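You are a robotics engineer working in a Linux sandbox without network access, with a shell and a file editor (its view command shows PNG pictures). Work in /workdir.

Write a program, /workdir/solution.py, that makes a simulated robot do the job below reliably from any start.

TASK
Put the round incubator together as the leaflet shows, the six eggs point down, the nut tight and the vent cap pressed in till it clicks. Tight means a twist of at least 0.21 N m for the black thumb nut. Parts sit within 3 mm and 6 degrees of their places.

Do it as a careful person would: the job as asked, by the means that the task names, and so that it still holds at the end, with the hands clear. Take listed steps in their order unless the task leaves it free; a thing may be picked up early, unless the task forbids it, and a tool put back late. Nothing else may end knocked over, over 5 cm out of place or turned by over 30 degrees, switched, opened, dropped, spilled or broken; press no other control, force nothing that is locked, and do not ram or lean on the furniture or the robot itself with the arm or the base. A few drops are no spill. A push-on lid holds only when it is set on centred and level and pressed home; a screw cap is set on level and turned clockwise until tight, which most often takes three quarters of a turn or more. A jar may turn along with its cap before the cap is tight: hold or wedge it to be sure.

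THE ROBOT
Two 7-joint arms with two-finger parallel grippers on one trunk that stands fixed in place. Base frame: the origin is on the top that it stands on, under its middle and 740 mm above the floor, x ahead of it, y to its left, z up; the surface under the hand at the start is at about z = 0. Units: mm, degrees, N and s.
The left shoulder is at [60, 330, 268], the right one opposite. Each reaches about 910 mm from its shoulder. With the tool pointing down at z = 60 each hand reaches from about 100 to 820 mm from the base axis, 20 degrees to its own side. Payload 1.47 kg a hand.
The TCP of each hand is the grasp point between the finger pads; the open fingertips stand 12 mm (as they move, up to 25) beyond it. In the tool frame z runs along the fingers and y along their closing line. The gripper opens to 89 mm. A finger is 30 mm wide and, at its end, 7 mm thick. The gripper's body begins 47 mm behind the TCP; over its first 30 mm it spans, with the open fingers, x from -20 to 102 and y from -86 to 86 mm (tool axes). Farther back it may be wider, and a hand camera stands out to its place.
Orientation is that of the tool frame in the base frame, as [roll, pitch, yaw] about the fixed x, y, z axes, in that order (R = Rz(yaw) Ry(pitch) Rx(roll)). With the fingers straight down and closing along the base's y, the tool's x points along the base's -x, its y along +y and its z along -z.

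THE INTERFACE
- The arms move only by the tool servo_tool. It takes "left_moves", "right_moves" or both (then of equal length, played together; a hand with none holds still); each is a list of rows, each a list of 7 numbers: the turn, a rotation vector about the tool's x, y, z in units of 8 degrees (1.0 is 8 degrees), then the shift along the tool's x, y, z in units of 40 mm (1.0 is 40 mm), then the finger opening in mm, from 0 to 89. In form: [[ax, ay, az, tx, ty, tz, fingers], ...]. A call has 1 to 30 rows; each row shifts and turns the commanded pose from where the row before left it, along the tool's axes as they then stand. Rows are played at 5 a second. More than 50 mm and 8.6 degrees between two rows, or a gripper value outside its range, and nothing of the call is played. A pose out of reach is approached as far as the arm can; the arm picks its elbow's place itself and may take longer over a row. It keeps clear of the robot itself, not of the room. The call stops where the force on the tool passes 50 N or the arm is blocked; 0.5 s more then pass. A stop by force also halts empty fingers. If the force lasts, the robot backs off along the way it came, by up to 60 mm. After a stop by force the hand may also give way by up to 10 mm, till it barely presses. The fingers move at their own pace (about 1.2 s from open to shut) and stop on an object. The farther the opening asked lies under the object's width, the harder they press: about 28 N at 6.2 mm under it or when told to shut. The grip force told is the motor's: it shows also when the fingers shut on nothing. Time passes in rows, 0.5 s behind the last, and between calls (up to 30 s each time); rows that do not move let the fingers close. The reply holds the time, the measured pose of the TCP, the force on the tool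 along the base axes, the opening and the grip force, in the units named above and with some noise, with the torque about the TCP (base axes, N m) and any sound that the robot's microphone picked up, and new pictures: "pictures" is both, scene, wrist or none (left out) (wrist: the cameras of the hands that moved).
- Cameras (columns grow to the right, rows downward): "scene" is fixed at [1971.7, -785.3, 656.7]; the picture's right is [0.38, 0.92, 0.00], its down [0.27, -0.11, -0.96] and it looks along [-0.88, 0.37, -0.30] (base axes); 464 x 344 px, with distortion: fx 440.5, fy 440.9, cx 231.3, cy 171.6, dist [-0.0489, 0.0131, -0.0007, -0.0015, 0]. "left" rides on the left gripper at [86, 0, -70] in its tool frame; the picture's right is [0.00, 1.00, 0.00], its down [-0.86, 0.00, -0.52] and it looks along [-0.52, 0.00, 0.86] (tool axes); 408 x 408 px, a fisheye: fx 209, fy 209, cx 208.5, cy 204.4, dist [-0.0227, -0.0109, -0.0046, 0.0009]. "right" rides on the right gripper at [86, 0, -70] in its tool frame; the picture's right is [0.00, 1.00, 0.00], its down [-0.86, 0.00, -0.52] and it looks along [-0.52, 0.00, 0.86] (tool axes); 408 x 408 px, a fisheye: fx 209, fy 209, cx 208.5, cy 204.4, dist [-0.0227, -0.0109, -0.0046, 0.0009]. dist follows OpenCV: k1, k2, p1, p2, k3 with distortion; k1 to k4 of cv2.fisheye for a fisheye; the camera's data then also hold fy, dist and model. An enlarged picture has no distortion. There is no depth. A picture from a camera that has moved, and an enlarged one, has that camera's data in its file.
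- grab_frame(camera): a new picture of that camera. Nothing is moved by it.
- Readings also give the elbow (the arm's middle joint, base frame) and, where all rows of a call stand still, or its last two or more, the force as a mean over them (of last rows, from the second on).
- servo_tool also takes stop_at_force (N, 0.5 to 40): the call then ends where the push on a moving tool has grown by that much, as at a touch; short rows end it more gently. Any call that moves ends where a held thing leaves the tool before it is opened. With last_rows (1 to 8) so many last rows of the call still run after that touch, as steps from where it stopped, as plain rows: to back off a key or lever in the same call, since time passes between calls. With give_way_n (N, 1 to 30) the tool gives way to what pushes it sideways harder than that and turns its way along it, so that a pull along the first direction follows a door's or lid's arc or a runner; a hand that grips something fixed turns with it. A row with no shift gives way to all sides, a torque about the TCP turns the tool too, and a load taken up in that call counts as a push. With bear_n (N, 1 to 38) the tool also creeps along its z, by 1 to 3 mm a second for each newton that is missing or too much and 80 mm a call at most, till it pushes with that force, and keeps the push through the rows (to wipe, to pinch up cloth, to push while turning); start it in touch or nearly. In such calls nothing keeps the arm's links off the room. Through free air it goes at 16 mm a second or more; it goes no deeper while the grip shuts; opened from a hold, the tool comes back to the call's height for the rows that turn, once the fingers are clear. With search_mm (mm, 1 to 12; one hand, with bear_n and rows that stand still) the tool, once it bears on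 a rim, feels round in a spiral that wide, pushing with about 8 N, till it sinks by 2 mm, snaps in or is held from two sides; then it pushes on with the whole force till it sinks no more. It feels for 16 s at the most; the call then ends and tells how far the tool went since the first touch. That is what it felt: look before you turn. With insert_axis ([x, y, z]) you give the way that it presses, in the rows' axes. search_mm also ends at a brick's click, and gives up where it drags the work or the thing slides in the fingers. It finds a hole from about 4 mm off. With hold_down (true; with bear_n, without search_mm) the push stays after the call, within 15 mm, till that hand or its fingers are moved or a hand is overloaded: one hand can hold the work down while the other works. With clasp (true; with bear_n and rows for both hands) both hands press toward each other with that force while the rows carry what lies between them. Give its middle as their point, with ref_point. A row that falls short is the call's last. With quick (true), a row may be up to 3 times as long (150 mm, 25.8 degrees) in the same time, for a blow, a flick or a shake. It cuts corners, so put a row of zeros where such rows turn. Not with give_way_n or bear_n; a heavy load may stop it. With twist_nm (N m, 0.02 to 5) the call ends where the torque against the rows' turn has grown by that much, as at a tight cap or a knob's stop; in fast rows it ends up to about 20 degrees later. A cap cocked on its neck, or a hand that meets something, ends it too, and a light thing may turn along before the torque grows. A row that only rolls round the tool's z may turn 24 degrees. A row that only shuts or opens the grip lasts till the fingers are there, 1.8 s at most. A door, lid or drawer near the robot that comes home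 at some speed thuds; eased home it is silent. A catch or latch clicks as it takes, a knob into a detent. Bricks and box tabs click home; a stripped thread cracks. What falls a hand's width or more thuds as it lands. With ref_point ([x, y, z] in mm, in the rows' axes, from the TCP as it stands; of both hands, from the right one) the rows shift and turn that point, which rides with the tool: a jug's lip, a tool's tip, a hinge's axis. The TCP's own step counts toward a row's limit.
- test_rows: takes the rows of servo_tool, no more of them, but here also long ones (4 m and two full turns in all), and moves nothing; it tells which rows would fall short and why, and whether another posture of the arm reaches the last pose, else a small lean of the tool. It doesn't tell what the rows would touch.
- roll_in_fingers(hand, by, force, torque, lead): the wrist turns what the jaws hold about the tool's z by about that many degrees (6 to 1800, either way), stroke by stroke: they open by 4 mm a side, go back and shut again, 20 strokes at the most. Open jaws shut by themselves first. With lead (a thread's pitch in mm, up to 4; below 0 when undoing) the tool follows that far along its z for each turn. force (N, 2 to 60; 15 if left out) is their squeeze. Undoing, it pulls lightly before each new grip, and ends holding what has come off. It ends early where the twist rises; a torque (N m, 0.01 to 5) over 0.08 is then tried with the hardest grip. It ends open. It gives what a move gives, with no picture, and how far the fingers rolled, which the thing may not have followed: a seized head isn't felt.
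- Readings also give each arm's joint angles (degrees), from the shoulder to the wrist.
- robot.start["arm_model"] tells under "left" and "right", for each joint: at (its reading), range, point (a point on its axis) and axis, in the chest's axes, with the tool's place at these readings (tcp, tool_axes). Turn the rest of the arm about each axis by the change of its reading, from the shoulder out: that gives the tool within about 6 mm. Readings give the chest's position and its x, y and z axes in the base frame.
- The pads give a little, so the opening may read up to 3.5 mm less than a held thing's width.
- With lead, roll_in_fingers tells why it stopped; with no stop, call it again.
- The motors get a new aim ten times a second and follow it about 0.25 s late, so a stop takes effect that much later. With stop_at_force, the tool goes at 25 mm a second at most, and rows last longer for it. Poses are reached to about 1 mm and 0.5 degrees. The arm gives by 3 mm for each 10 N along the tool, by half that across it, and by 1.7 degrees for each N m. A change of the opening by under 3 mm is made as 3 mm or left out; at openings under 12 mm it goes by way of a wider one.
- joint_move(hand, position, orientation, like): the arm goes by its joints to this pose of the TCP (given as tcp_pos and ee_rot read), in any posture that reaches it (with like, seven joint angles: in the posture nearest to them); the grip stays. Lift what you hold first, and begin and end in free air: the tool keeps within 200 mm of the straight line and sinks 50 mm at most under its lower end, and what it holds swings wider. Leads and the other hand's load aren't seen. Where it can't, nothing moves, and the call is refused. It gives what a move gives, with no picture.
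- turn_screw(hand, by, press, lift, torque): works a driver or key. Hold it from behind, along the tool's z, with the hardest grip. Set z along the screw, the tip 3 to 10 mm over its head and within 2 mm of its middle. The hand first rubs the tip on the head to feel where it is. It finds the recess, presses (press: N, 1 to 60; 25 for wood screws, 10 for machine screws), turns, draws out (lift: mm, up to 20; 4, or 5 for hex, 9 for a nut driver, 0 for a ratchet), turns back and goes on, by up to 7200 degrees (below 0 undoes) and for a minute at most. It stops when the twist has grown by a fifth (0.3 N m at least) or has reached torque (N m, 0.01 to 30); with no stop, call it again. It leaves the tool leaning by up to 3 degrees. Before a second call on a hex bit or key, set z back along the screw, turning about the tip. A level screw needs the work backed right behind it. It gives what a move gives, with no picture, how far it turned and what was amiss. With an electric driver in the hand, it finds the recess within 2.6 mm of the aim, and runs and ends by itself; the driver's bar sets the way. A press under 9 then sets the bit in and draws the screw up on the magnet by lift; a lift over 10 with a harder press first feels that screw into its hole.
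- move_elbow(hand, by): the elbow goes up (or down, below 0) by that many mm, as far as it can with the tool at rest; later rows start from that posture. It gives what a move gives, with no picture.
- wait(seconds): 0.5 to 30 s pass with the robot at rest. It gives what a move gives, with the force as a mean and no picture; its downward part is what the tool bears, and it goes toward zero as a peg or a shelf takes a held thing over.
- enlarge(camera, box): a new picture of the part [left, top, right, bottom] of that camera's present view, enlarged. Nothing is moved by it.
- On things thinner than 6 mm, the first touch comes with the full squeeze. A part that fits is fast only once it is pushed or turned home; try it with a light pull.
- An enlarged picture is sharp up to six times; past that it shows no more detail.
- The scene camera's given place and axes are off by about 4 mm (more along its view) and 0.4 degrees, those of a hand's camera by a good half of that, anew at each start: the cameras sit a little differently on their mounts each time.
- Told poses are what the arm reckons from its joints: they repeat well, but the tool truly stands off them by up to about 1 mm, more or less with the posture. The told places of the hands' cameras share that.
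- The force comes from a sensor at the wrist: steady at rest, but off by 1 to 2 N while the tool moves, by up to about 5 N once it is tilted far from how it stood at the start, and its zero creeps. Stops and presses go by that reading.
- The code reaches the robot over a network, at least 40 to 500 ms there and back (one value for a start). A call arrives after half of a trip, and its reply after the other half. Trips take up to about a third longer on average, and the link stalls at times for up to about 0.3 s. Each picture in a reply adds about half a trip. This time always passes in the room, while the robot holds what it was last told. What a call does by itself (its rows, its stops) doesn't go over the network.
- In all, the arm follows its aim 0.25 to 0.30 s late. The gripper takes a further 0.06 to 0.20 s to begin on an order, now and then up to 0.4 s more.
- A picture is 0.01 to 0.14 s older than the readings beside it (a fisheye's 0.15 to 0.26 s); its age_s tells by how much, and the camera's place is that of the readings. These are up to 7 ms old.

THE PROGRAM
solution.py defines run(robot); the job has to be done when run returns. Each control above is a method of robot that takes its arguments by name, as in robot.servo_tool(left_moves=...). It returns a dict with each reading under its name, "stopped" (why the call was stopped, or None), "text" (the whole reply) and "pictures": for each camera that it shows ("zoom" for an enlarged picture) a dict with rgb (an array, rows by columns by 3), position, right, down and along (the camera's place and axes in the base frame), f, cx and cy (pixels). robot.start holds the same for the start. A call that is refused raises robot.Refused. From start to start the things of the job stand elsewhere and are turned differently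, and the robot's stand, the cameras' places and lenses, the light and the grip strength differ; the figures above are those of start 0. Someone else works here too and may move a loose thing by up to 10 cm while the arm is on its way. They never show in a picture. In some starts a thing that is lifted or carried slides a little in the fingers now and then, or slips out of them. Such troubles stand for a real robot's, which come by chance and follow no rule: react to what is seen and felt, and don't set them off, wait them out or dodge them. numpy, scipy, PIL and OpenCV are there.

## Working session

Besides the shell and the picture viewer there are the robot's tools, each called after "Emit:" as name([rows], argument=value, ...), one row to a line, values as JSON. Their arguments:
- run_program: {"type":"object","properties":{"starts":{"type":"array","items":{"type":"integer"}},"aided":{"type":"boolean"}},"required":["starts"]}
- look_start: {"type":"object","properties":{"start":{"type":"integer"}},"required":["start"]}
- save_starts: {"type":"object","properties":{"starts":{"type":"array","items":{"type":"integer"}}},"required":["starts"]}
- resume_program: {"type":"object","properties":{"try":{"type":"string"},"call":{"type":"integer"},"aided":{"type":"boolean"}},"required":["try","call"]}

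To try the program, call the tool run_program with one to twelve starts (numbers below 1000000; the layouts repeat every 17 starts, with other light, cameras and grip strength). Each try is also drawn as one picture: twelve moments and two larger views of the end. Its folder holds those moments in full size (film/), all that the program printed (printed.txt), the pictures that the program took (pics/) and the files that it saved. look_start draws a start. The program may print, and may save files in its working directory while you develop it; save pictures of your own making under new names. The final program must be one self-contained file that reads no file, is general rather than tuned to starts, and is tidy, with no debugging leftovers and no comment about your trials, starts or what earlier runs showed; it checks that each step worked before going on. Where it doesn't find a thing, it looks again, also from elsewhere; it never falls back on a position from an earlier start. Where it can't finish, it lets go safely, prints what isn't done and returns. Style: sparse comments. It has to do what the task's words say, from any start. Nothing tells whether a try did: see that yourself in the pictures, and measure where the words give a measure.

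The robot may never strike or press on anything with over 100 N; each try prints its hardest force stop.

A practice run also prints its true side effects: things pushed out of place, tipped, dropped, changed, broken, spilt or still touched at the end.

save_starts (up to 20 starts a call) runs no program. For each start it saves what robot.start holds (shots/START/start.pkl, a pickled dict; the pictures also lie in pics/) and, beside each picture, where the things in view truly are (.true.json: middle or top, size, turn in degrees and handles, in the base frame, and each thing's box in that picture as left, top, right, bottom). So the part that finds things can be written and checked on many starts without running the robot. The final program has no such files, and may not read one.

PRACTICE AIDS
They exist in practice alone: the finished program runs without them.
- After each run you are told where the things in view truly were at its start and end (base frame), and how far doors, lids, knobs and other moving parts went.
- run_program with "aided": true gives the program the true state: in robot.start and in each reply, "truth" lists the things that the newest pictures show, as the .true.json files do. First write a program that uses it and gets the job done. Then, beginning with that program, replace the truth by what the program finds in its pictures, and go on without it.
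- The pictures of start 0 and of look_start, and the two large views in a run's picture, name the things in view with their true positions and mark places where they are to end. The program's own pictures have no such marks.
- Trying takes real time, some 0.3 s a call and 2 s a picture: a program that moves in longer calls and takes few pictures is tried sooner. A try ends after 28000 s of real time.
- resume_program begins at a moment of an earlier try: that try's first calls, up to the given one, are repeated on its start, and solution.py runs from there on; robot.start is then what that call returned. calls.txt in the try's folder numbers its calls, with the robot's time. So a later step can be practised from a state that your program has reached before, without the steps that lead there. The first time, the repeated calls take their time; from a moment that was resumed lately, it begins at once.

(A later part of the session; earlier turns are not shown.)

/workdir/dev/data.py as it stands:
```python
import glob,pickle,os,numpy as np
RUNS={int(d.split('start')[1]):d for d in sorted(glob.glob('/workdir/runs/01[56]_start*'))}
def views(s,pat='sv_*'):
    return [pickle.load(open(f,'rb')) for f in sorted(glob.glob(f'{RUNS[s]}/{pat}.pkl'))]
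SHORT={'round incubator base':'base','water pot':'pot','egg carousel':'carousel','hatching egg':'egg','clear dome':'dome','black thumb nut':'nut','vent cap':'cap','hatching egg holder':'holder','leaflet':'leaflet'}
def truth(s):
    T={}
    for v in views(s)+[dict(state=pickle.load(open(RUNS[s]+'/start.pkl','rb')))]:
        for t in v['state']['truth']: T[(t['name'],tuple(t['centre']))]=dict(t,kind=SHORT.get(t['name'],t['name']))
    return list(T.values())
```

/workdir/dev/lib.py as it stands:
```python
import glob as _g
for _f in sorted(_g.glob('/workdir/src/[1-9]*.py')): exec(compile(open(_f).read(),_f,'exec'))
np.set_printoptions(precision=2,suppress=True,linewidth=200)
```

```bash
cd /workdir && grep -A60 -m1 'PLAN nut' runs/031_start12/log.txt | cut -c1-230; cat dev/rp.py
```

```text
 266.9 #195 PLAN nut left [679.9 308.2   0. ] tilt 0.0 yaw 0.0 lean 0 heading 0 -> [477.4  45.6  82. ] tilt 0.0 yaw -30.3 final
 278.1 #201   examine nut 0.9 [681.4 308.7   0. ] tilt 0.0 yaw 0.0 moved [1.49 0.5  0.  ]
 282.1 #204   measure nut [0.9 0.9] [681.3 309.1  -0. ] tilt 0.0 yaw 0.0 moved [-0.17  0.34 -0.  ]
 284.1 #205   take True 30.0 20.1
 288.9 #206       truth black thumb nut [477.0, 46.0, 121.0] tilt 0 yaw -105.0
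 288.9 #207   hold [0.96] [ 0.35  0.47  0.   -0.   -0.23  0.  ] width 30.0
 288.9 #208   measure stud [0.5 0.5] [485.4  41.1   0. ] tilt 0.0 yaw 89.7 moved [ 7.94 -4.43  0.  ]
 288.9 #208   ONWARD [485.4  41.1  82. ] tilt 0.0 yaw -30.3 final
 290.8 #209       truth black thumb nut [486.0, 42.0, 121.0] tilt 1 yaw -105.0
 290.8 #210   hold [0.91] [ 0.2  -0.01 -0.   -0.   -0.11  0.  ] width 30.0
 290.8 #211   measure stud [0.64 0.44] [485.4  41.3   0. ] tilt 0.0 yaw 89.7 moved [0.06 0.18 0.  ]
 293.7 #213       truth black thumb nut [485.0, 42.0, 105.0] tilt 0 yaw -105.0
 298.2 #217     servo_tool {'stop_at_force': 4.5} stopped: stopped in row 4 (left hand): touch heard: None
 298.2 #217       truth black thumb nut [485.0, 41.0, 101.0] tilt 0 yaw -105.0
 300.3 #218     servo_tool {'stop_at_force': 4.5} stopped: stopped in row 8 (left hand): touch heard: None
 302.3 #219     servo_tool {'stop_at_force': 4.5} stopped: stopped in row 7 (left hand): touch heard: None
 304.3 #220     servo_tool {'stop_at_force': 4.5} stopped: stopped in row 7 (left hand): touch heard: None
 306.4 #221     servo_tool {'stop_at_force': 4.5} stopped: stopped in row 7 (left hand): touch heard: None
 308.4 #222     servo_tool {'stop_at_force': 4.5} stopped: stopped in row 7 (left hand): touch heard: None
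 310.4 #223     servo_tool {'stop_at_force': 4.5} stopped: stopped in row 7 (left hand): touch heard: None
 312.4 #224     servo_tool {'stop_at_force': 4.5} stopped: stopped in row 7 (left hand): touch heard: None
 314.5 #225     servo_tool {'stop_at_force': 4.5} stopped: stopped in row 8 (left hand): touch heard: None
 314.5 #225       truth black thumb nut [487.0, 43.0, 101.0] tilt 1 yaw -105.0
 316.6 #226     servo_tool {'stop_at_force': 4.5} stopped: stopped in row 8 (left hand): touch heard: None
 318.7 #227     servo_tool {'stop_at_force': 4.5} stopped: stopped in row 8 (left hand): touch heard: None
 320.7 #228     servo_tool {'stop_at_force': 4.5} stopped: stopped in row 7 (left hand): touch heard: None
 322.8 #229     servo_tool {'stop_at_force': 4.5} stopped: stopped in row 7 (left hand): touch heard: None
 324.9 #230     servo_tool {'stop_at_force': 4.5} stopped: stopped in row 8 (left hand): touch heard: None
 326.9 #231     servo_tool {'stop_at_force': 4.5} stopped: stopped in row 8 (left hand): touch heard: None
 329.0 #232     servo_tool {'stop_at_force': 4.5} stopped: stopped in row 7 (left hand): touch heard: None
 329.0 #232       truth black thumb nut [485.0, 41.0, 101.0] tilt 2 yaw -105.0
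 331.1 #233     servo_tool {'stop_at_force': 4.5} stopped: stopped in row 7 (left hand): touch heard: None
 333.2 #234     servo_tool {'stop_at_force': 4.5} stopped: stopped in row 8 (left hand): touch heard: None
 335.3 #235     servo_tool {'stop_at_force': 4.5} stopped: stopped in row 8 (left hand): touch heard: None
 335.3 #235   lower [ 1.38 -1.76  9.81] [-0.2  0.   0.4]
 336.5 #237   hold [0.88] [-0.25  0.21  0.    0.   -0.56 -0.  ] width 30.0
 336.5 #238   measure stud [0.62 0.45] [485.2  41.1   0. ] tilt 0.0 yaw 89.7 moved [-0.26 -0.19  0.  ]
 344.0 #244     servo_tool {'stop_at_force': 4.5} stopped: stopped in row 4 (left hand): touch heard: None
 346.1 #245     servo_tool {'stop_at_force': 4.5} stopped: stopped in row 7 (left hand): touch heard: None
 348.1 #246     servo_tool {'stop_at_force': 4.5} stopped: stopped in row 7 (left hand): touch heard: None
 350.2 #247     servo_tool {'stop_at_force': 4.5} stopped: stopped in row 8 (left hand): touch heard: None
 352.2 #248     servo_tool {'stop_at_force': 4.5} stopped: stopped in row 7 (left hand): touch heard: None
 354.3 #249     servo_tool {'stop_at_force': 4.5} stopped: stopped in row 7 (left hand): touch heard: None
 356.4 #250     servo_tool {'stop_at_force': 4.5} stopped: stopped in row 7 (left hand): touch heard: None
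 358.5 #251     servo_tool {'stop_at_force': 4.5} stopped: stopped in row 8 (left hand): touch heard: None
 360.5 #252     servo_tool {'stop_at_force': 4.5} stopped: stopped in row 7 (left hand): touch heard: None
 362.6 #253     servo_tool {'stop_at_force': 4.5} stopped: stopped in row 7 (left hand): touch heard: None
 364.7 #254     servo_tool {'stop_at_force': 4.5} stopped: stopped in row 7 (left hand): touch heard: None
 366.7 #255     servo_tool {'stop_at_force': 4.5} stopped: stopped in row 7 (left hand): touch heard: None
 366.7 #255       truth black thumb nut [484.0, 44.0, 101.0] tilt 2 yaw -105.0
 368.8 #256     servo_tool {'stop_at_force': 4.5} stopped: stopped in row 7 (left hand): touch heard: None
 370.9 #257     servo_tool {'stop_at_force': 4.5} stopped: stopped in row 8 (left hand): touch heard: None
 373.1 #258     servo_tool {'stop_at_force': 4.5} stopped: stopped in row 8 (left hand): touch heard: None
 375.2 #259     servo_tool {'stop_at_force': 4.5} stopped: stopped in row 8 (left hand): touch heard: None
 377.3 #260     servo_tool {'stop_at_force': 4.5} stopped: stopped in row 8 (left hand): touch heard: None
 379.4 #261     servo_tool {'stop_at_force': 4.5} stopped: stopped in row 8 (left hand): touch heard: None
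 381.5 #262     servo_tool {'stop_at_force': 4.5} stopped: stopped in row 8 (left hand): touch heard: None
 381.5 #262   lower [ 1.9 -0.4  9.1] [-0.1 -0.3  0.2]
 382.7 #263       truth black thumb nut [485.0, 42.0, 122.0] tilt 4 yaw -105.0
 382.7 #264   hold [0.84] [ 0.12 -0.03 -0.    0.   -0.78 -0.  ] width 30.0
 382.7 #265   measure stud [0.55 0.44] [485.4  41.3  -0. ] tilt 0.0 yaw 89.7 moved [ 0.23  0.22 -0.  ]
"""replay helpers for runs with dbg logging"""
from pics import *
import re,sys
class Run:
    def __init__(s,d):
        s.d=d if d.startswith('/') else '/workdir/runs/'+d
        s.start=pickle.load(open(s.d+'/start.pkl','rb')); s.arms={h:Arm(s.start['arm_model'][h],s.start) for h in HANDS}
        s.eyes={h:Eye() for h in('left','right','scene')}; s.log=open(s.d+'/log.txt').read()
        for h,m in re.findall(r'calibrate (\w+) [\d.]+ \[([^\]]*)\]',s.log): s.eyes[h].mount=np.array(m.split(),float)
        s.nums=sorted(int(f[-8:-4]) for f in glob.glob(s.d+'/p[0-9]*.pkl'))
        for n in s.nums[:12]:
            p=s.pic(n)
            if p.wide: p.learn_cast()
    def raw(s,n): return pickle.load(open(f'{s.d}/p{n:04d}.pkl','rb'))
    def pic(s,n):
        v=s.raw(n); st=v['state']; h=v['hand']
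        if v.get('dist') is not None: return mkpic(v,s.eyes,s.arms)
        p=Picture(v,s.eyes[h],tool_of(st,h)); p.name=v['name']; p.hide_gripper(tool_of(st,h),st[h+'_gripper_width']); return p
    def truth(s,n,name=None): return [t for t in s.raw(n)['state'].get('truth',[]) if name is None or name in t['name']]
def ctx(R,n):
    c=pickle.load(open(f'{R.d}/c{n:04d}.pkl','rb')); c['things']=[Thing(a,b,s) for a,b,s in c['things']]; return c
def cases(R):
    out=[]
    for f in sorted(glob.glob(R.d+'/c[0-9]*.pkl')):
        n=int(f[-8:-4]); c=ctx(R,n); c['n']=n; out.append(c)
    return out
NAMES={v:k for k,v in SHORT.items()}
def true_thing(R,n,name,near):
    L=[t for t in R.truth(n) if t['name']==NAMES[name]]
    if not L: return None
    t=min(L,key=lambda t:norm(np.array(t['centre'])-near[:3,3])); c=np.array(t['centre'],float)
    h={'pot':12.5,'egg':27.2,'carousel':17,'nut':9,'dome':47.5,'cap':13,'base':46}[name]
    if name=='base': return Thing(name,shift(*(c[:2]-polar(8,t['yaw']-90)[:2]))@turn(z=t['yaw']-90)),t
    return Thing(name,shift(*c)@turn(z=t['yaw'])@shift(z=-h)),t
def sheet(items,cols=4,size=480,out='/tmp/a.png'):
    ims=[]
    for p,things,label in items:
        im=overlay(p,things); cv2.putText(im,label,(8,30),0,1.0,(0,255,0),2); ims.append(im)
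    grid(ims,cols,size,out)
```

```bash
cd /workdir/dev && cat pics.py | head -50; cat a6.py; grep -A300 -m1 'PLAN nut' ../runs/031_start12/log.txt | grep -v 'servo_tool' | cut -c1-200 | sed -n 18,90p; grep -h 'measure stud' ../runs/029*/log.txt ../runs/031*/log.txt | cut -c1-150
```

```text
from lib import *
from data import *
def tool_of(st,h): return pose(Rotation.from_euler('xyz',st[h+'_ee_rot'],degrees=True).as_matrix(),st[h+'_tcp_pos'])
def mkpic(v,eyes,arms):
    st=v['state']; h=v['hand']
    p=Picture(v,eyes[h],np.eye(4) if h=='scene' else tool_of(st,h)); p.name=v['name']
    for g in HANDS:
        p.hide_gripper(tool_of(st,g),st[g+'_gripper_width'])
        p.hide_balls(arms[g].link_balls(np.array(st[g+'_joint angles']))[0 if g!=h else 5:])
        for x,y,_,r,b,t,_ in arms[g].column: p.hide(np.vstack([polar(r,np.arange(0,360,30),z)+(x,y,0) for z in(b,t)]))
    for x,y,_,r,b,t,_ in MAST: p.hide(np.vstack([polar(r,np.arange(0,360,30),z)+(x,y,0) for z in(b,t)]))
    return p
def load(s,pat='sv_*'):
    st=pickle.load(open(RUNS[s]+'/start.pkl','rb')); arms={h:Arm(st['arm_model'][h],st) for h in HANDS}
    eyes={h:Eye() for h in('left','right','scene')}
    P=[mkpic(v,eyes,arms) for v in views(s,'sv_*')]
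    for p in P: p.learn_cast()
    return (P if pat=='sv_*' else [mkpic(v,eyes,arms) for v in views(s,pat)]),eyes
COL=dict(wood=(30,70,120),pale=(220,220,220),black=(255,0,255),blue=(255,80,0),teal=(120,140,0),orange=(0,150,255),red=(0,0,255),egg=(255,255,0))
def labels(p):
    im=np.full(p.image.shape,90,np.uint8)
    for k,c in COL.items(): im[p.share(k)>.5]=c
    im[p.clear==0]=p.image[p.clear==0][:,::-1]*.6
    return im
def grid(ims,cols,size,out):
    ims=[cv2.resize(i,(size,size),interpolation=cv2.INTER_AREA) for i in ims]
    while len(ims)%cols: ims.append(ims[0]*0)
    cv2.imwrite(out,np.vstack([np.hstack(ims[i:i+cols]) for i in range(0,len(ims),cols)]))
def overlay(p,things,k=2):
    im=cv2.resize(p.data['rgb'][...,::-1],None,fx=k,fy=k,interpolation=cv2.INTER_CUBIC)
    for t in things:
        for u in p.project(apply(t.pose,marks_of(t,p)[:,:3])):
            u=(u+.5)*k-.5
            if abs(u).max()<3000: cv2.circle(im,(int(u[0]*16),int(u[1]*16)),24,(255,0,255),-1,cv2.LINE_AA,4)
    return im
from rp import *
items=[]
def cpic(R,c):
    p=R.pic(c['n']); p.eye=Eye(c['mount'],p.eye.casts); t=min([x for x in c['things'] if x.name==c['name']],key=lambda x:norm(x.pose[:3,3]-c['pose'][:3,3]))
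    b=Bench(None); b.things=c['things']; t.pose=c['pose']; p.blockers=b.blockers(t); return p,t
if __name__=='__main__':
  for d,ns in (('020_start0',(101,139,192,200,215,224,246,283,311,320,430,437)),):
    R=Run(d)
    for n in ns:
        if n==101: p=R.pic(102); t=Thing('base',shift(369.2,-61.8)@turn(z=-90.3)); c=dict(name='base',why='cal')
        else: c=ctx(R,n); c['n']=n; p,t=cpic(R,c)
        m=fit(t,[p],freedoms(2,2,1,yaw=1),(3,2,1.5,1,.7))
        items.append((p,[t],f"{d[-1]} {n} {c['name']} {m:.2f}"))
  sheet(items,4,500)
 336.5 #238   measure stud [0.62 0.45] [485.2  41.1   0. ] tilt 0.0 yaw 89.7 moved [-0.26 -0.19  0.  ]
 366.7 #255       truth black thumb nut [484.0, 44.0, 101.0] tilt 2 yaw -105.0
 381.5 #262   lower [ 1.9 -0.4  9.1] [-0.1 -0.3  0.2]
 382.7 #263       truth black thumb nut [485.0, 42.0, 122.0] tilt 4 yaw -105.0
 382.7 #264   hold [0.84] [ 0.12 -0.03 -0.    0.   -0.78 -0.  ] width 30.0
 382.7 #265   measure stud [0.55 0.44] [485.4  41.3  -0. ] tilt 0.0 yaw 89.7 moved [ 0.23  0.22 -0.  ]
 385.7 #267       truth black thumb nut [485.0, 42.0, 105.0] tilt 2 yaw -105.0
 428.5 #289   lower [ 1.91 -1.85  9.01] [-0.4  0.   0.1]
 429.7 #291   hold [0.78] [ 0.05 -0.01 -0.   -0.   -0.67 -0.  ] width 30.0
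 429.7 #292   measure stud [0.54 0.48] [485.8  41.    0. ] tilt 0.0 yaw 89.7 moved [ 0.39 -0.38  0.  ]
 454.0 #306       truth black thumb nut [487.0, 43.0, 101.0] tilt 3 yaw -105.0
 468.5 #313       truth black thumb nut [485.0, 41.0, 101.0] tilt 4 yaw -105.0
 474.7 #316   lower [ 1.02 -0.78  8.72] [-0.2  0.   0.1]
 474.7 #316 !! mount the nut did not go in
 474.7 #316   ONWARD [600. 180.   0.] tilt 0.0 yaw -15.0 relay
 478.2 #317       truth black thumb nut [601.0, 181.0, 40.0] tilt 3 yaw -90.0
 478.2 #318   hold [0.77] [-0.2   0.1  -0.01  0.   -0.71  0.  ] width 30.0
 481.2 #320       truth black thumb nut [600.0, 181.0, 15.0] tilt 3 yaw -90.0
 485.9 #324       truth black thumb nut [601.0, 180.0, 10.0] tilt 3 yaw -90.0
 485.9 #324   lower [ 0.87 -0.54 -0.48] [-0.4  0.1  0.2]
 487.2 #325       truth black thumb nut [600.0, 180.0, 9.0] tilt 0 yaw -90.0
 488.4 #327   measure nut [0.89 0.89] [600.5 179.5   0. ] tilt 0.3 yaw -15.0 moved [-0.38  0.04  0.  ]
 488.4 #327 PLAN nut left [600.9 179.5   0. ] tilt 0.0 yaw -15.0 lean 0 heading -15 -> [485.8  41.   82. ] tilt 0.0 yaw -30.3 final
 490.2 #330   examine nut 0.9 [600.4 179.4   0. ] tilt 0.0 yaw -15.0 moved [-0.45 -0.06  0.  ]
 494.2 #333   measure nut [0.85 0.85] [600.3 179.4  -0. ] tilt 0.0 yaw -15.0 moved [-0.08  0.02 -0.  ]
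 496.2 #334   take True 30.0 20.3
 499.2 #336   hold [0.93] [ 0.33  0.78  0.   -0.   -0.06  0.  ] width 30.0
 499.2 #337   measure stud [0.52 0.49] [485.4  40.9   0. ] tilt 0.0 yaw 89.7 moved [-0.43 -0.08  0.  ]
 544.2 #361   lower [ 0.82 -1.35  9.7 ] [-0.3  0.2  0.2]
 545.4 #363   hold [0.89] [-0.09 -0.18 -0.   -0.   -0.49 -0.  ] width 30.0
 545.4 #364   measure stud [0.52 0.49] [485.7  40.9   0. ] tilt 0.0 yaw 89.7 moved [0.38 0.02 0.  ]
 590.2 #388   lower [ 1.88 -0.8   9.2 ] [-0.2  0.1  0.4]
 591.5 #390   hold [0.86] [ 0.31  0.1  -0.   -0.   -0.68 -0.  ] width 30.0
 591.5 #391   measure FAILED stud [0.46 0.46]
 591.5 #392   measure carousel [0.24 0.91] [479.8  44.7  42. ] tilt 0.0 yaw -0.8 moved [-5.96  3.84  0.  ]
 591.5 #392   ONWARD [479.8  44.7  82. ] tilt 0.0 yaw -30.8 final
 593.8 #393       truth black thumb nut [480.0, 45.0, 121.0] tilt 2 yaw -105.0
 593.8 #394   hold [0.87] [-0.05  0.16  0.   -0.   -0.51  0.  ] width 30.0
 593.8 #395   measure stud [0.71 0.49] [480.3  43.7   0. ] tilt 0.0 yaw 89.2 moved [ 0.51 -1.03  0.  ]
 596.9 #397       truth black thumb nut [480.0, 45.0, 106.0] tilt 1 yaw -106.0
 601.5 #401       truth black thumb nut [481.0, 45.0, 100.0] tilt 1 yaw -105.0
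 606.4 #403       truth black thumb nut [479.0, 45.0, 91.0] tilt 0 yaw -106.0
 606.4 #403   lower [-0.73  0.44 -0.57] [0.1 0.  0.1]
 609.0 #406   measure nut [0.9 0.9] [479.3  44.8  82. ] tilt 0.3 yaw -30.8 moved [-0.25  0.61  0.  ]
 610.3 #409   measure nut [0.94 0.94] [479.6  44.5  82. ] tilt 0.0 yaw -30.8 moved [0.03 0.31 0.  ]
 708.9 #412       truth black thumb nut [479.0, 45.0, 87.0] tilt 0 yaw -108.0
 781.8 #414     roll_in_fingers {'hand': 'left', 'by': 720, 'force': 20, 'torque': 0.28, 'lead': 1.0} stopped: the twist at the wrist rose to the torque asked for heard: None
 794.4 #415     roll_in_fingers {'hand': 'left', 'by': 720, 'force': 20, 'torque': 0.28, 'lead': 1.0} stopped: the twist at the wrist rose to the torque asked for heard: None
 806.5 #416     roll_in_fingers {'hand': 'left', 'by': 720, 'force': 20, 'torque': 0.28, 'lead': 1.0} stopped: the twist at the wrist rose to the torque asked for heard: None
 818.8 #417     roll_in_fingers {'hand': 'left', 'by': 720, 'force': 20, 'torque': 0.28, 'lead': 1.0} stopped: the twist at the wrist rose to the torque asked for heard: None
 844.2 #418     roll_in_fingers {'hand': 'left', 'by': 720, 'force': 20, 'torque': 0.28, 'lead': 1.0} stopped: the twist at the wrist rose to the torque asked for heard: None
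 844.2 #418       truth water pot [523.0, 17.0, 27.0] tilt 0 yaw -138.0
 844.2 #418       truth water pot [432.0, 22.0, 27.0] tilt 0 yaw -27.0
 844.2 #418 !! tighten the nut does not run down
 850.9 #423   measure nut [0.82 0.82] [478.7  44.5  78.1] tilt 0.0 yaw 89.2 moved [-1.59  0.79  0.  ]
 892.8 #425     roll_in_fingers {'hand': 'left', 'by': 720, 'force': 20, 'torque': 0.28, 'lead': 1.0} stopped: the twist at the wrist rose to the torque asked for heard: None
 892.8 #425       truth egg carousel [478.0, 47.0, 59.0] tilt 0 yaw 115.0
 956.4 #426     roll_in_fingers {'hand': 'left', 'by': 720, 'force': 20, 'torque': 0.28, 'lead': 1.0} stopped: the twist at the wrist rose to the torque asked for heard: None
 956.4 #426       truth round incubator base [477.0, 57.0, 46.0] tilt 0 yaw 167.0
 956.4 #426       truth water pot [515.0, 14.0, 27.0] tilt 0 yaw -147.0
 956.4 #426       truth water pot [487.0, 99.0, 27.0] tilt 0 yaw -179.0
 956.4 #426       truth water pot [426.0, 33.0, 27.0] tilt 0 yaw -36.0
 956.4 #426       truth egg carousel [476.0, 49.0, 59.0] tilt 0 yaw 107.0
 956.4 #426       truth black thumb nut [476.0, 49.0, 85.0] tilt 0 yaw -138.0
 991.9 #427     roll_in_fingers {'hand': 'left', 'by': 720, 'force': 20, 'torque': 0.28, 'lead': 1.0} stopped: the twist at the wrist rose to the torque asked for heard: None
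1006.6 #428     roll_in_fingers {'hand': 'left', 'by': 720, 'force': 20, 'torque': 0.28, 'lead': 1.0} stopped: the twist at the wrist rose to the torque asked for heard: None
1020.7 #429     roll_in_fingers {'hand': 'left', 'by': 720, 'force': 20, 'torque': 0.28, 'lead': 1.0} stopped: the twist at the wrist rose to the torque asked for heard: None
1033.0 #430     roll_in_fingers {'hand': 'left', 'by': 720, 'force': 20, 'torque': 0.28, 'lead': 1.0} stopped: the twist at the wrist rose to the torque asked for heard: None
1045.3 #431     roll_in_fingers {'hand': 'left', 'by': 720, 'force': 20, 'torque': 0.28, 'lead': 1.0} stopped: the twist at the wrist rose to the torque asked for heard: None
1057.9 #432     roll_in_fingers {'hand': 'left', 'by': 720, 'force': 20, 'torque': 0.28, 'lead': 1.0} stopped: the twist at the wrist rose to the torque asked for heard: None
1057.9 #432 !! tighten the nut does not run down
1064.8 #437   measure nut [0.33 0.85] [475.1  47.9  78.1] tilt 0.0 yaw 89.2 moved [-5.2   4.23  0.  ]
1103.0 #439     roll_in_fingers {'hand': 'left', 'by': 720, 'force': 20, 'torque': 0.28, 'lead': 1.0} stopped: the twist at the wrist rose to the torque asked for heard: None
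 285.5 #167   measure stud [0.67 0.43] [421.3 -44.9  -0. ] tilt 0.0 yaw -90.1 moved [ 0.36 -0.1  -0.  ]
 296.1 #176   measure stud [0.66 0.48] [421.2 -45.2  -0. ] tilt 0.0 yaw -90.1 moved [-0.16 -0.29 -0.  ]
 287.3 #171   measure stud [0.7  0.44] [480.2  44.   -0. ] tilt 0.0 yaw 89.8 moved [ 2.03 -0.1  -0.  ]
 270.1 #174   measure stud [0.5  0.39] [ 431.5 -172.    -0. ] tilt 0.0 yaw -176.6 moved [ 1.67  0.38 -0.  ]
 322.9 #186   measure stud [0.61 0.49] [495.1  48.3  -0. ] tilt 0.0 yaw 90.0 moved [-0.1   0.77 -0.  ]
 315.3 #183   measure stud [0.55 0.42] [490.   99.9   0. ] tilt 0.0 yaw 178.2 moved [0.69 0.03 0.  ]
 288.9 #208   measure stud [0.5 0.5] [485.4  41.1   0. ] tilt 0.0 yaw 89.7 moved [ 7.94 -4.43  0.  ]
 290.8 #211   measure stud [0.64 0.44] [485.4  41.3   0. ] tilt 0.0 yaw 89.7 moved [0.06 0.18 0.  ]
 336.5 #238   measure stud [0.62 0.45] [485.2  41.1   0. ] tilt 0.0 yaw 89.7 moved [-0.26 -0.19  0.  ]
 382.7 #265   measure stud [0.55 0.44] [485.4  41.3  -0. ] tilt 0.0 yaw 89.7 moved [ 0.23  0.22 -0.  ]
 429.7 #292   measure stud [0.54 0.48] [485.8  41.    0. ] tilt 0.0 yaw 89.7 moved [ 0.39 -0.38  0.  ]
 499.2 #337   measure stud [0.52 0.49] [485.4  40.9   0. ] tilt 0.0 yaw 89.7 moved [-0.43 -0.08  0.  ]
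 545.4 #364   measure stud [0.52 0.49] [485.7  40.9   0. ] tilt 0.0 yaw 89.7 moved [0.38 0.02 0.  ]
 593.8 #395   measure stud [0.71 0.49] [480.3  43.7   0. ] tilt 0.0 yaw 89.2 moved [ 0.51 -1.03  0.  ]
 410.0 #304   measure stud [0.51 0.71] [ 333.5 -186.7    0. ] tilt 0.0 yaw -133.5 moved [-2.52 -1.29  0.  ]
 262.0 #182   measure stud [0.72 0.44] [430.7  45.2   0. ] tilt 0.0 yaw 90.0 moved [0.91 0.69 0.  ]
```

```bash
cd /workdir && grep -A200 -m1 'PLAN nut' runs/031_start16/log.txt | cut -c1-200 | head -75; grep -n 'roll_in' runs/031_start{3,4,10,11,13,16}/calls.txt | cut -c1-250
```

```text
 389.2 #291 PLAN nut right [ 115.2 -107.9    0. ] tilt 0.0 yaw 0.0 lean 12 heading 75 -> [ 336.  -185.4   82. ] tilt 0.0 yaw -43.5 final
 399.6 #297   examine nut 0.9 [ 113.4 -109.1    0. ] tilt 0.0 yaw 0.0 moved [-1.71 -1.23  0.  ]
 403.6 #300   measure nut [0.92 0.92] [ 113.4 -109.7    0. ] tilt 0.0 yaw 0.0 moved [-0.05 -0.59  0.  ]
 405.6 #301   take True 30.9 17.8
 410.0 #302       truth black thumb nut [337.0, -184.0, 121.0] tilt 0 yaw 35.0
 410.0 #303   hold [0.95] [ 0.01  0.38 -0.    0.   -0.06  0.  ] width 30.9
 410.0 #304   measure stud [0.51 0.71] [ 333.5 -186.7    0. ] tilt 0.0 yaw -133.5 moved [-2.52 -1.29  0.  ]
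 413.8 #307       truth black thumb nut [335.0, -185.0, 105.0] tilt 0 yaw 36.0
 418.1 #311     servo_tool {'stop_at_force': 4.5} stopped: stopped in row 4 (right hand): touch heard: None
 418.1 #311       truth black thumb nut [335.0, -185.0, 100.0] tilt 1 yaw 36.0
 420.8 #312     servo_tool {'stop_at_force': 4.5} stopped: stopped in row 11 (right hand): touch heard: None
 420.8 #312       truth black thumb nut [335.0, -185.0, 91.0] tilt 0 yaw 36.0
 420.8 #312   lower [-0.05  0.17  0.09] [-0.9 -0.2  1. ]
 423.1 #315   measure nut [0.9 0.9] [ 333.1 -186.7   82. ] tilt 0.9 yaw -43.5 moved [-0.35 -0.23  0.  ]
 424.5 #318   measure nut [0.88 0.88] [ 333.9 -186.8   82. ] tilt 0.0 yaw -43.5 moved [ 0.45 -0.34  0.  ]
 523.0 #321       truth black thumb nut [335.0, -185.0, 87.0] tilt 0 yaw 40.0
 631.1 #323     roll_in_fingers {'hand': 'right', 'by': 720, 'force': 20, 'torque': 0.28, 'lead': 1.0} stopped: the grip shut on nothing heard: None
 631.1 #323       truth round incubator base [313.0, -230.0, 46.0] tilt 0 yaw -106.0
 631.1 #323       truth water pot [270.0, -217.0, 27.0] tilt 0 yaw -79.0
 631.1 #323       truth water pot [359.0, -196.0, 27.0] tilt 0 yaw -81.0
 631.1 #323       truth water pot [333.0, -281.0, 27.0] tilt 0 yaw 99.0
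 631.1 #323       truth egg carousel [321.0, -232.0, 59.0] tilt 0 yaw -166.0
 631.1 #323       truth black thumb nut [321.0, -232.0, 85.0] tilt 0 yaw -45.0
 652.0 #337   tighten False
 658.0 #341   find_base True [ 321.4 -234.4    0. ] tilt 0.0 yaw -136.0
 658.0 #341   find_again nut [ 321.4 -234.4   76.2] tilt 0.0 yaw -136.0
 662.9 #345   measure nut [0.89 0.89] [ 319.5 -233.6   76.2] tilt 0.0 yaw -136.0 moved [-1.86  0.82  0.  ]
 678.4 #347     roll_in_fingers {'hand': 'right', 'by': 720, 'force': 20, 'torque': 0.28, 'lead': 1.0} stopped: the twist at the wrist rose to the torque asked for heard: None
 690.4 #355   tighten True
 696.4 #359   find_base True [ 320.9 -232.9    0. ] tilt 0.0 yaw -136.0
 696.4 #359   find_again nut [ 320.9 -232.9   76. ] tilt 0.0 yaw -136.0
 696.4 #359 PLAN egg right [ 246.7 -384.5    0. ] tilt 0.0 yaw 0.0 lean 12 heading -15 -> [ 264.6 -246.9   46. ] tilt 0.0 yaw 29.0 final
 701.1 #363   examine egg 0.96 [ 245.4 -385.1    0. ] tilt 0.0 yaw 0.0 moved [-1.32 -0.6   0.  ]
 705.1 #366   measure egg [0.93 0.93] [ 245.  -384.5   -0. ] tilt 0.0 yaw 0.0 moved [-0.36  0.58 -0.  ]
 706.6 #367       truth hatching egg [246.0, -385.0, 28.0] tilt 3 yaw 120.0
 706.6 #367   take True 40.5 18.0
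 709.4 #368       truth hatching egg [265.0, -246.0, 104.0] tilt 3 yaw 149.0
 709.4 #369   hold [0.64 0.65] [-0.09  0.82  0.02 -0.   -0.19 -0.  ] width 40.5
 709.4 #370   measure carousel [0.92 0.92] [ 319.7 -233.7   42. ] tilt 0.0 yaw -46.0 moved [-1.2  -0.82  0.  ]
 712.4 #372       truth hatching egg [265.0, -246.0, 90.0] tilt 3 yaw 149.0
 717.4 #376     servo_tool {'stop_at_force': 3} stopped: stopped in row 7 (right hand): touch heard: None
 717.4 #376       truth hatching egg [264.0, -247.0, 74.0] tilt 2 yaw 149.0
 717.4 #376   lower [-0.56 -0.41 -0.01] [-1.2 -0.1  1.2]
 718.6 #377       truth hatching egg [264.0, -246.0, 73.0] tilt 0 yaw 149.0
 719.8 #379   measure egg [0.9 0.9] [ 262.3 -247.2   46. ] tilt 1.5 yaw 29.0 moved [-0.58  0.9   0.01]
 719.8 #379 PLAN egg right [ 491.1 -149.7    0. ] tilt 0.0 yaw 0.0 lean 0 heading -15 -> [ 376.  -219.7   46. ] tilt 0.0 yaw 29.0 final
 727.3 #384   examine egg 0.95 [ 489.9 -150.9    0. ] tilt 0.0 yaw 0.0 moved [-1.11 -1.2   0.  ]
 732.0 #387   measure egg [0.95 0.95] [ 489.9 -150.6    0. ] tilt 0.0 yaw 0.0 moved [-0.09  0.39  0.  ]
 734.2 #388       truth hatching egg [491.0, -151.0, 28.0] tilt 2 yaw 43.0
 734.2 #388   take True 41.7 18.3
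 737.4 #389       truth hatching egg [378.0, -219.0, 105.0] tilt 2 yaw 72.0
 737.4 #390   hold [0.71 0.54] [-0.11  0.85  0.   -0.   -0.17  0.  ] width 41.7
 737.4 #391   measure carousel [0.8 0.8] [ 319.8 -233.7   42. ] tilt 0.0 yaw -45.9 moved [0.13 0.02 0.  ]
 740.3 #393       truth hatching egg [377.0, -218.0, 90.0] tilt 2 yaw 72.0
 745.4 #397     servo_tool {'stop_at_force': 3} stopped: stopped in row 8 (right hand): touch heard: None
 745.4 #397       truth hatching egg [378.0, -218.0, 74.0] tilt 2 yaw 72.0
 745.4 #397   lower [0.86 0.4  0.09] [-0.7  0.2  1.2]
 746.5 #398       truth hatching egg [377.0, -217.0, 73.0] tilt 0 yaw 72.0
 747.7 #400   measure egg [0.94 0.94] [ 374.9 -219.    46. ] tilt 2.3 yaw 29.1 moved [-2.03  0.25  0.02]
 747.7 #400 PLAN egg right [ 341.2 -445.2    0. ] tilt 0.0 yaw 0.0 lean 0 heading -15 -> [ 360.2 -275.4   46. ] tilt 0.0 yaw -60.9 final
 754.5 #405   examine egg 0.94 [ 340. -446.    0.] tilt 0.0 yaw 0.0 moved [-1.24 -0.78  0.  ]
 758.5 #408   measure egg [0.95 0.95] [ 339.3 -445.8    0. ] tilt 0.0 yaw 0.0 moved [-0.73  0.26  0.  ]
 760.1 #409   take True 41.1 18.2
 763.3 #410       truth hatching egg [361.0, -275.0, 105.0] tilt 0 yaw -36.0
 763.3 #411   hold [0.93] [ 2.01  1.12  0.01 -0.   -0.08 -0.  ] width 41.1
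 763.3 #412   measure carousel [0.79 0.79] [ 319.5 -233.3   42. ] tilt 0.0 yaw -46.0 moved [-0.3   0.39  0.  ]
 766.3 #414       truth hatching egg [362.0, -274.0, 90.0] tilt 1 yaw -36.0
 771.3 #418     servo_tool {'stop_at_force': 3} stopped: stopped in row 8 (right hand): touch heard: None
 771.3 #418       truth hatching egg [362.0, -274.0, 73.0] tilt 1 yaw -36.0
 771.3 #418   lower [0.59 0.04 0.19] [-1.  -0.1  1.3]
 773.8 #421   measure egg [0.96 0.96] [ 360.2 -273.8   46. ] tilt 3.0 yaw -60.9 moved [-0.27  1.19  0.04]
 773.8 #421 PLAN egg right [480.2 -60.    0. ] tilt 0.0 yaw 0.0 lean 0 heading 30 -> [ 335.5 -177.6   46. ] tilt 0.0 yaw 74.0 final
 781.4 #426   examine egg 0.92 [479.1 -61.6   0. ] tilt 0.0 yaw 0.0 moved [-1.07 -1.62  0.  ]
 785.6 #429   measure egg [0.91 0.91] [479.1 -61.3   0. ] tilt 0.0 yaw 0.0 moved [0.03 0.37 0.  ]
 787.7 #430   take True 41.7 17.8
runs/031_start3/calls.txt:197:197 350.0 s roll_in_fingers
runs/031_start3/calls.txt:198:198 403.0 s roll_in_fingers
runs/031_start3/calls.txt:199:199 464.8 s roll_in_fingers
runs/031_start4/calls.txt:196:196 329.6 s roll_in_fingers
runs/031_start4/calls.txt:197:197 382.6 s roll_in_fingers
runs/031_start4/calls.txt:198:198 426.2 s roll_in_fingers
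runs/031_start4/calls.txt:199:199 449.1 s roll_in_fingers
runs/031_start10/calls.txt:211:211 411.6 s roll_in_fingers
runs/031_start10/calls.txt:212:212 464.2 s roll_in_fingers
runs/031_start10/calls.txt:213:213 516.9 s roll_in_fingers
runs/031_start10/calls.txt:214:214 541.1 s roll_in_fingers
runs/031_start10/calls.txt:215:215 554.0 s roll_in_fingers
runs/031_start10/calls.txt:216:216 567.0 s roll_in_fingers
runs/031_start10/calls.txt:217:217 579.6 s roll_in_fingers
runs/031_start11/calls.txt:199:199 383.6 s roll_in_fingers
runs/031_start11/calls.txt:200:200 437.2 s roll_in_fingers
runs/031_start11/calls.txt:201:201 500.3 s roll_in_fingers
runs/031_start11/calls.txt:202:202 513.9 s roll_in_fingers
runs/031_start13/calls.txt:266:266 512.0 s roll_in_fingers
runs/031_start13/calls.txt:267:267 564.2 s roll_in_fingers
runs/031_start13/calls.txt:268:268 616.3 s roll_in_fingers
runs/031_start13/calls.txt:269:269 638.1 s roll_in_fingers
runs/031_start16/calls.txt:320:320 471.1 s roll_in_fingers
runs/031_start16/calls.txt:321:321 523.0 s roll_in_fingers
runs/031_start16/calls.txt:322:322 576.8 s roll_in_fingers
runs/031_start16/calls.txt:323:323 631.1 s roll_in_fingers
runs/031_start16/calls.txt:347:347 678.4 s roll_in_fingers
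```

```bash
cd /workdir && grep -n -B22 -A6 -m1 'did not get through' runs/031_start3/log.txt | cut -c1-230; sed -n '/^ *35[0-9]/p' runs/031_start3/calls.txt | cut -c1-300 | head -20
```

```text
155- 657.6 #328   measure egg [0.9 0.9] [372.3  46.2  46. ] tilt 1.0 yaw 163.7 moved [0.66 0.46 0.  ]
156- 657.6 #328 PLAN egg left [193.9 198.8  18.2] tilt 84.0 yaw -18.3 lean 42 heading 71 -> [271.3 234.1  18.2] tilt 84.0 yaw -18.3 relay
157- 667.9 #333   examine egg 0.59 [207.6 249.3  18.2] tilt 84.0 yaw -14.6 moved [13.66 50.45  0.  ]
158- 667.9 #333   take False 59.8 0.0
159- 667.9 #333 PLAN egg left [207.6 249.3  18.2] tilt 84.0 yaw -14.6 lean 48 heading 76 -> [220. 260.   0.] tilt 0.0 yaw -75.0 relay
160- 677.6 #336   examine egg 0.6 [207.4 249.   18.2] tilt 84.0 yaw -14.6 moved [-0.11 -0.27  0.  ]
161- 682.3 #339   measure egg [0.71 0.71] [207.8 248.8  18.2] tilt 84.0 yaw -14.6 moved [ 0.31 -0.17  0.  ]
162- 684.9 #340   take True 41.3 16.4
163- 690.2 #341       truth hatching egg [219.0, 260.0, 58.0] tilt 2 yaw -81.0
164- 690.2 #342   hold [0.63 0.39] [ 0.24  1.29 -0.17 -0.   -0.03 -0.  ] width 41.3
165- 693.9 #344       truth hatching egg [219.0, 261.0, 32.0] tilt 2 yaw -81.0
166- 698.7 #348     servo_tool {'stop_at_force': 3} stopped: stopped in row 4 (left hand): touch heard: None
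167- 698.7 #348       truth hatching egg [219.0, 261.0, 28.0] tilt 2 yaw -81.0
168- 698.7 #348   lower [-0.08 -0.13  1.  ] [ 0.4 -0.1 -0.1]
169- 700.0 #349       truth hatching egg [218.0, 260.0, 27.0] tilt 0 yaw -81.0
170- 701.3 #351   measure egg [0.95 0.95] [219.1 259.1   0. ] tilt 1.7 yaw -75.0 moved [-0.84 -0.81  0.01]
171- 701.3 #351 PLAN egg left [219.9 259.9   0. ] tilt 0.0 yaw -75.0 lean 24 heading -30 -> [457.6  -7.1  46. ] tilt 0.0 yaw -31.3 final
172- 705.4 #354   examine egg 0.92 [219.6 259.2   0. ] tilt 0.0 yaw -75.0 moved [-0.37 -0.71  0.  ]
173- 709.8 #357   measure egg [0.88 0.88] [219.2 259.4   0. ] tilt 0.0 yaw -75.0 moved [-0.38  0.27  0.  ]
174- 712.1 #358   take True 41.3 16.7
175- 718.9 #359       truth hatching egg [578.0, 36.0, 35.0] tilt 1 yaw -40.0
176- 720.0 #360       truth hatching egg [577.0, 15.0, 35.0] tilt 0 yaw -42.0
177: 720.0 #360 !! mount the left hand did not get through: out of reach
178- 720.0 #360 !! plan_onward no way onward with the egg was found
179- 722.3 #361     servo_tool {'stop_at_force': 3} stopped: stopped in row 4 (left hand): touch heard: None
180- 722.3 #361       truth hatching egg [578.0, 16.0, 27.0] tilt 0 yaw -42.0
181- 727.1 #364 !! find_again the left hand did not get through: out of reach
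182- 727.1 #364 PLAN egg right [578.4  16.1   0.2] tilt 0.3 yaw -35.7 lean 0 heading 39 -> [457.6  -7.1  46. ] tilt 0.0 yaw -31.3 final
183- 728.6 #365 !! take the left hand did not get through: out of reach
350 701.3 s servo_tool
351 701.5 s enlarge
352 703.1 s test_rows
353 705.4 s servo_tool
354 705.6 s enlarge
355 706.9 s servo_tool
356 709.8 s servo_tool
357 710.0 s enlarge
358 712.1 s servo_tool
359 718.9 s servo_tool
```

```bash
cd /workdir && grep -A200 -m1 'PLAN nut' runs/031_start8/log.txt | cut -c1-330 | head -50; echo; grep -A200 -m1 'PLAN cap' runs/031_start11/log.txt | cut -c1-330 | head -70
```

```text
 263.4 #157 PLAN nut right [ 71.4 197.    0. ] tilt 0.0 yaw 0.0 lean 0 heading 45 -> [401.3  22.   82. ] tilt 0.0 yaw -5.5 final
 275.5 #160     test right hand would fall short: row 1, 2, 3, 4, 5, 6, 7, 8, 9, 10, 11, 12, 13, 14, 15, 16, 17, 18, 19, 20, 21, 22, 23, 24, 25, 26 (row 1: the arm would meet the other arm; short by 226.0 mm and 0.0 degre
 275.5 #160 !! take the right arm cannot go the planned way
 275.5 #160 PLAN nut right [ 71.4 197.    0. ] tilt 0.0 yaw 0.0 lean 0 heading -225 -> [401.3  22.   82. ] tilt 0.0 yaw -80.5 final
 279.9 #162     test right hand would fall short: row 1, 2, 3, 4, 5, 6, 7, 8, 9, 10, 11, 12, 13, 14, 15, 16, 17, 18, 19, 20, 21, 22, 23, 24, 25, 26 (row 1: the arm would meet the other arm; short by 234.0 mm and 0.0 degre
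 279.9 #162 !! take the right arm cannot go the planned way
 279.9 #162 PLAN nut right [ 71.4 197.    0. ] tilt 0.0 yaw 0.0 lean 0 heading 0 -> [401.3  22.   82. ] tilt 0.0 yaw 39.5 final
 285.2 #164     test right hand would fall short: row 1, 2, 3, 4, 5, 6, 7, 8, 9, 10, 11, 12, 13, 14, 15, 16 (row 1: the arm would meet the other arm; short by 233.0 mm and 0.0 degrees; another posture of the arm reaches t
 285.2 #164 !! take the right arm cannot go the planned way
 285.2 #164 PLAN nut right [ 71.4 197.    0. ] tilt 0.0 yaw 0.0 lean 0 heading -180 -> [401.3  22.   82. ] tilt 0.0 yaw -125.5 final
 291.5 #166     test right hand would fall short: row 1, 2, 3, 4, 5, 6, 7, 8, 9, 10, 11, 12, 13, 14, 15, 16, 17, 18, 19, 20, 21, 22, 23, 24, 25, 26, 27 (row 1: the arm would meet the other arm; short by 233.0 mm and 0.0 d
 291.5 #166 !! take the right arm cannot go the planned way
 291.5 #166 PLAN nut right [ 71.4 197.    0. ] tilt 0.0 yaw 0.0 lean 0 heading -45 -> [401.3  22.   82. ] tilt 0.0 yaw 84.5 final
 291.5 #166 !! call joint_move was refused: it found no way there; nothing moved
 291.5 #166 PLAN nut right [ 71.4 197.    0. ] tilt 0.0 yaw 0.0 lean 0 heading -135 -> [401.3  22.   82. ] tilt 0.0 yaw -170.5 final
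 291.5 #166 !! call joint_move was refused: it found no way there; nothing moved
 291.5 #166 PLAN nut right [ 71.4 197.    0. ] tilt 0.0 yaw 0.0 lean 24 heading 90 -> [401.3  22.   82. ] tilt 0.0 yaw -35.5 final
 299.8 #168     test right hand would fall short: row 1, 2, 3, 4, 5, 6, 7, 8 (row 1: the arm would meet the other arm; short by 244.0 mm and 0.0 degrees; another posture of the arm reaches the last pose)
 299.8 #168 !! take the right arm cannot go the planned way
 299.8 #168 PLAN nut right [ 71.4 197.    0. ] tilt 0.0 yaw 0.0 lean 12 heading -75 -> [401.3  22.   82. ] tilt 0.0 yaw 114.5 final
 311.4 #170     test right hand would fall short: row 1, 2, 3, 4, 5, 6, 7, 8, 9, 10, 11, 12, 13 (row 1: the arm would meet the other arm; short by 259.0 mm and 0.0 degrees; another posture of the arm reaches the last pose
 311.4 #170 !! take the right arm cannot go the planned way
 311.4 #170 PLAN nut right [ 71.4 197.    0. ] tilt 0.0 yaw 0.0 lean 24 heading 30 -> [401.3  22.   82. ] tilt 0.0 yaw 9.5 final
 311.4 #170 !! call joint_move was refused: it found no way there; nothing moved
 311.4 #170 PLAN nut right [ 71.4 197.    0. ] tilt 0.0 yaw 0.0 lean 24 heading -210 -> [401.3  22.   82. ] tilt 0.0 yaw -95.5 final
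 326.6 #172     test right hand would fall short: row 1, 2, 3, 4, 5, 6, 7, 8 (row 1: the arm would meet the other arm; short by 247.0 mm and 0.0 degrees; another posture of the arm reaches the last pose)
 326.6 #172 !! take the right arm cannot go the planned way
 329.8 #173 END real 372

 854.3 #385 PLAN cap left [868.   22.2   0. ] tilt 0.0 yaw 0.0 lean 60 heading -30 -> [680. 180.   0.] tilt 0.0 yaw 0.0 relay
 867.3 #391   examine cap 0.95 [867.9  23.2   0. ] tilt 0.0 yaw 0.0 moved [-0.08  1.01  0.  ]
 872.2 #393     servo_tool {'stop_at_force': 5} stopped: stopped in row 10 (left hand): the arm was blocked heard: None
 872.2 #394   measure cap [0.95 0.95] [868.1  23.2   0. ] tilt 0.0 yaw 0.0 moved [ 0.2  -0.04  0.  ]
 872.2 #394 !! take the fingers did not get around the cap
 872.2 #394 PLAN cap right [868.1  23.2   0. ] tilt 0.0 yaw 0.0 lean 60 heading 15 -> [540. -80.   0.] tilt 0.0 yaw 0.0 relay
 887.6 #400     servo_tool {} stopped: stopped in row 9 (right hand): the arm was blocked heard: None
 887.6 #400       truth leaflet [806.0, -345.0, 130.0] tilt 73 yaw -5.0
 887.6 #400 !! take the right hand did not get through: stopped in row 9 (right hand): the arm was blocked; the commanded pose is now the measured one
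 887.6 #400 PLAN cap left [868.1  23.2   0. ] tilt 0.0 yaw 0.0 lean 45 heading 0 -> [680. 180.   0.] tilt 0.0 yaw -15.0 relay
 901.3 #407   examine cap 0.95 [868.   22.8   0. ] tilt 0.0 yaw 0.0 moved [-0.08 -0.39 -0.  ]
 906.5 #410   measure cap [0.97 0.97] [868.  23.   0.] tilt 0.0 yaw 0.0 moved [0.01 0.16 0.  ]
 909.4 #411   take True 39.5 16.4
 913.2 #412       truth vent cap [680.0, 180.0, 43.0] tilt 0 yaw -52.0
 913.2 #413   hold [0.96] [ 0.23  0.39  0.22 -0.   -0.02  0.  ] width 39.5
 917.2 #415       truth vent cap [678.0, 179.0, 19.0] tilt 0 yaw -52.0
 923.0 #419     servo_tool {'stop_at_force': 4.5} stopped: stopped in row 5 (left hand): touch heard: None
 923.0 #419       truth vent cap [679.0, 179.0, 13.0] tilt 0 yaw -52.0
 923.0 #419   lower [ 0.74 -0.53 -0.07] [0.3 0.7 0.4]
 925.9 #422   measure cap [0.97 0.97] [680.7 179.2   0. ] tilt 0.4 yaw -15.0 moved [-0.03 -0.23  0.  ]
 925.9 #422 PLAN cap left [680.7 179.5   0. ] tilt 0.0 yaw -15.0 lean 0 heading -15 -> [486.8  98.4 135. ] tilt 0.0 yaw -18.4 final
 937.5 #427   examine cap 0.97 [680.5 179.5   0. ] tilt 0.0 yaw -15.0 moved [-0.24  0.03  0.  ]
 942.7 #430   measure cap [0.79 0.79] [680.3 179.6   0. ] tilt 0.0 yaw -15.0 moved [-0.18  0.14  0.  ]
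 945.5 #431   take True 39.5 15.6
 950.5 #432       truth vent cap [485.0, 98.0, 175.0] tilt 0 yaw -55.0
 950.5 #433   hold [0.78] [ 0.15  0.01 -0.    0.   -0.16  0.  ] width 39.5
 950.5 #434   measure dome [0.79 0.8 ] [489.5 100.   48. ] tilt 0.0 yaw -3.4 moved [ 2.69  0.79 -0.  ]
 953.0 #435       truth vent cap [489.0, 99.0, 176.0] tilt 0 yaw -55.0
 954.3 #436       truth vent cap [487.0, 100.0, 174.0] tilt 0 yaw -55.0
 956.0 #437       truth vent cap [488.0, 99.0, 160.0] tilt 0 yaw -55.0
 962.1 #441     servo_tool {'stop_at_force': 4.5} stopped: stopped in row 7 (left hand): touch heard: None
 962.1 #441       truth vent cap [488.0, 99.0, 147.0] tilt 0 yaw -55.0
 962.1 #441   lower [ 0.17 -0.25 -0.8 ] [ 0.  -0.1  0.4]
 965.1 #444   measure cap [0.95 0.95] [489.6  99.4 135. ] tilt 0.3 yaw -18.4 moved [-0.08 -0.32  0.  ]
 968.1 #447   measure cap [0.94 0.94] [489.7  99.3 135. ] tilt 0.0 yaw -18.4 moved [-0.06 -0.37  0.  ]
 974.8 #451     servo_tool {'stop_at_force': 4} stopped: stopped in row 6 (left hand): touch heard: None
 986.8 #459     servo_tool {} stopped: None heard: snap
 988.3 #460   pressed
 992.1 #462 END real 1273
```

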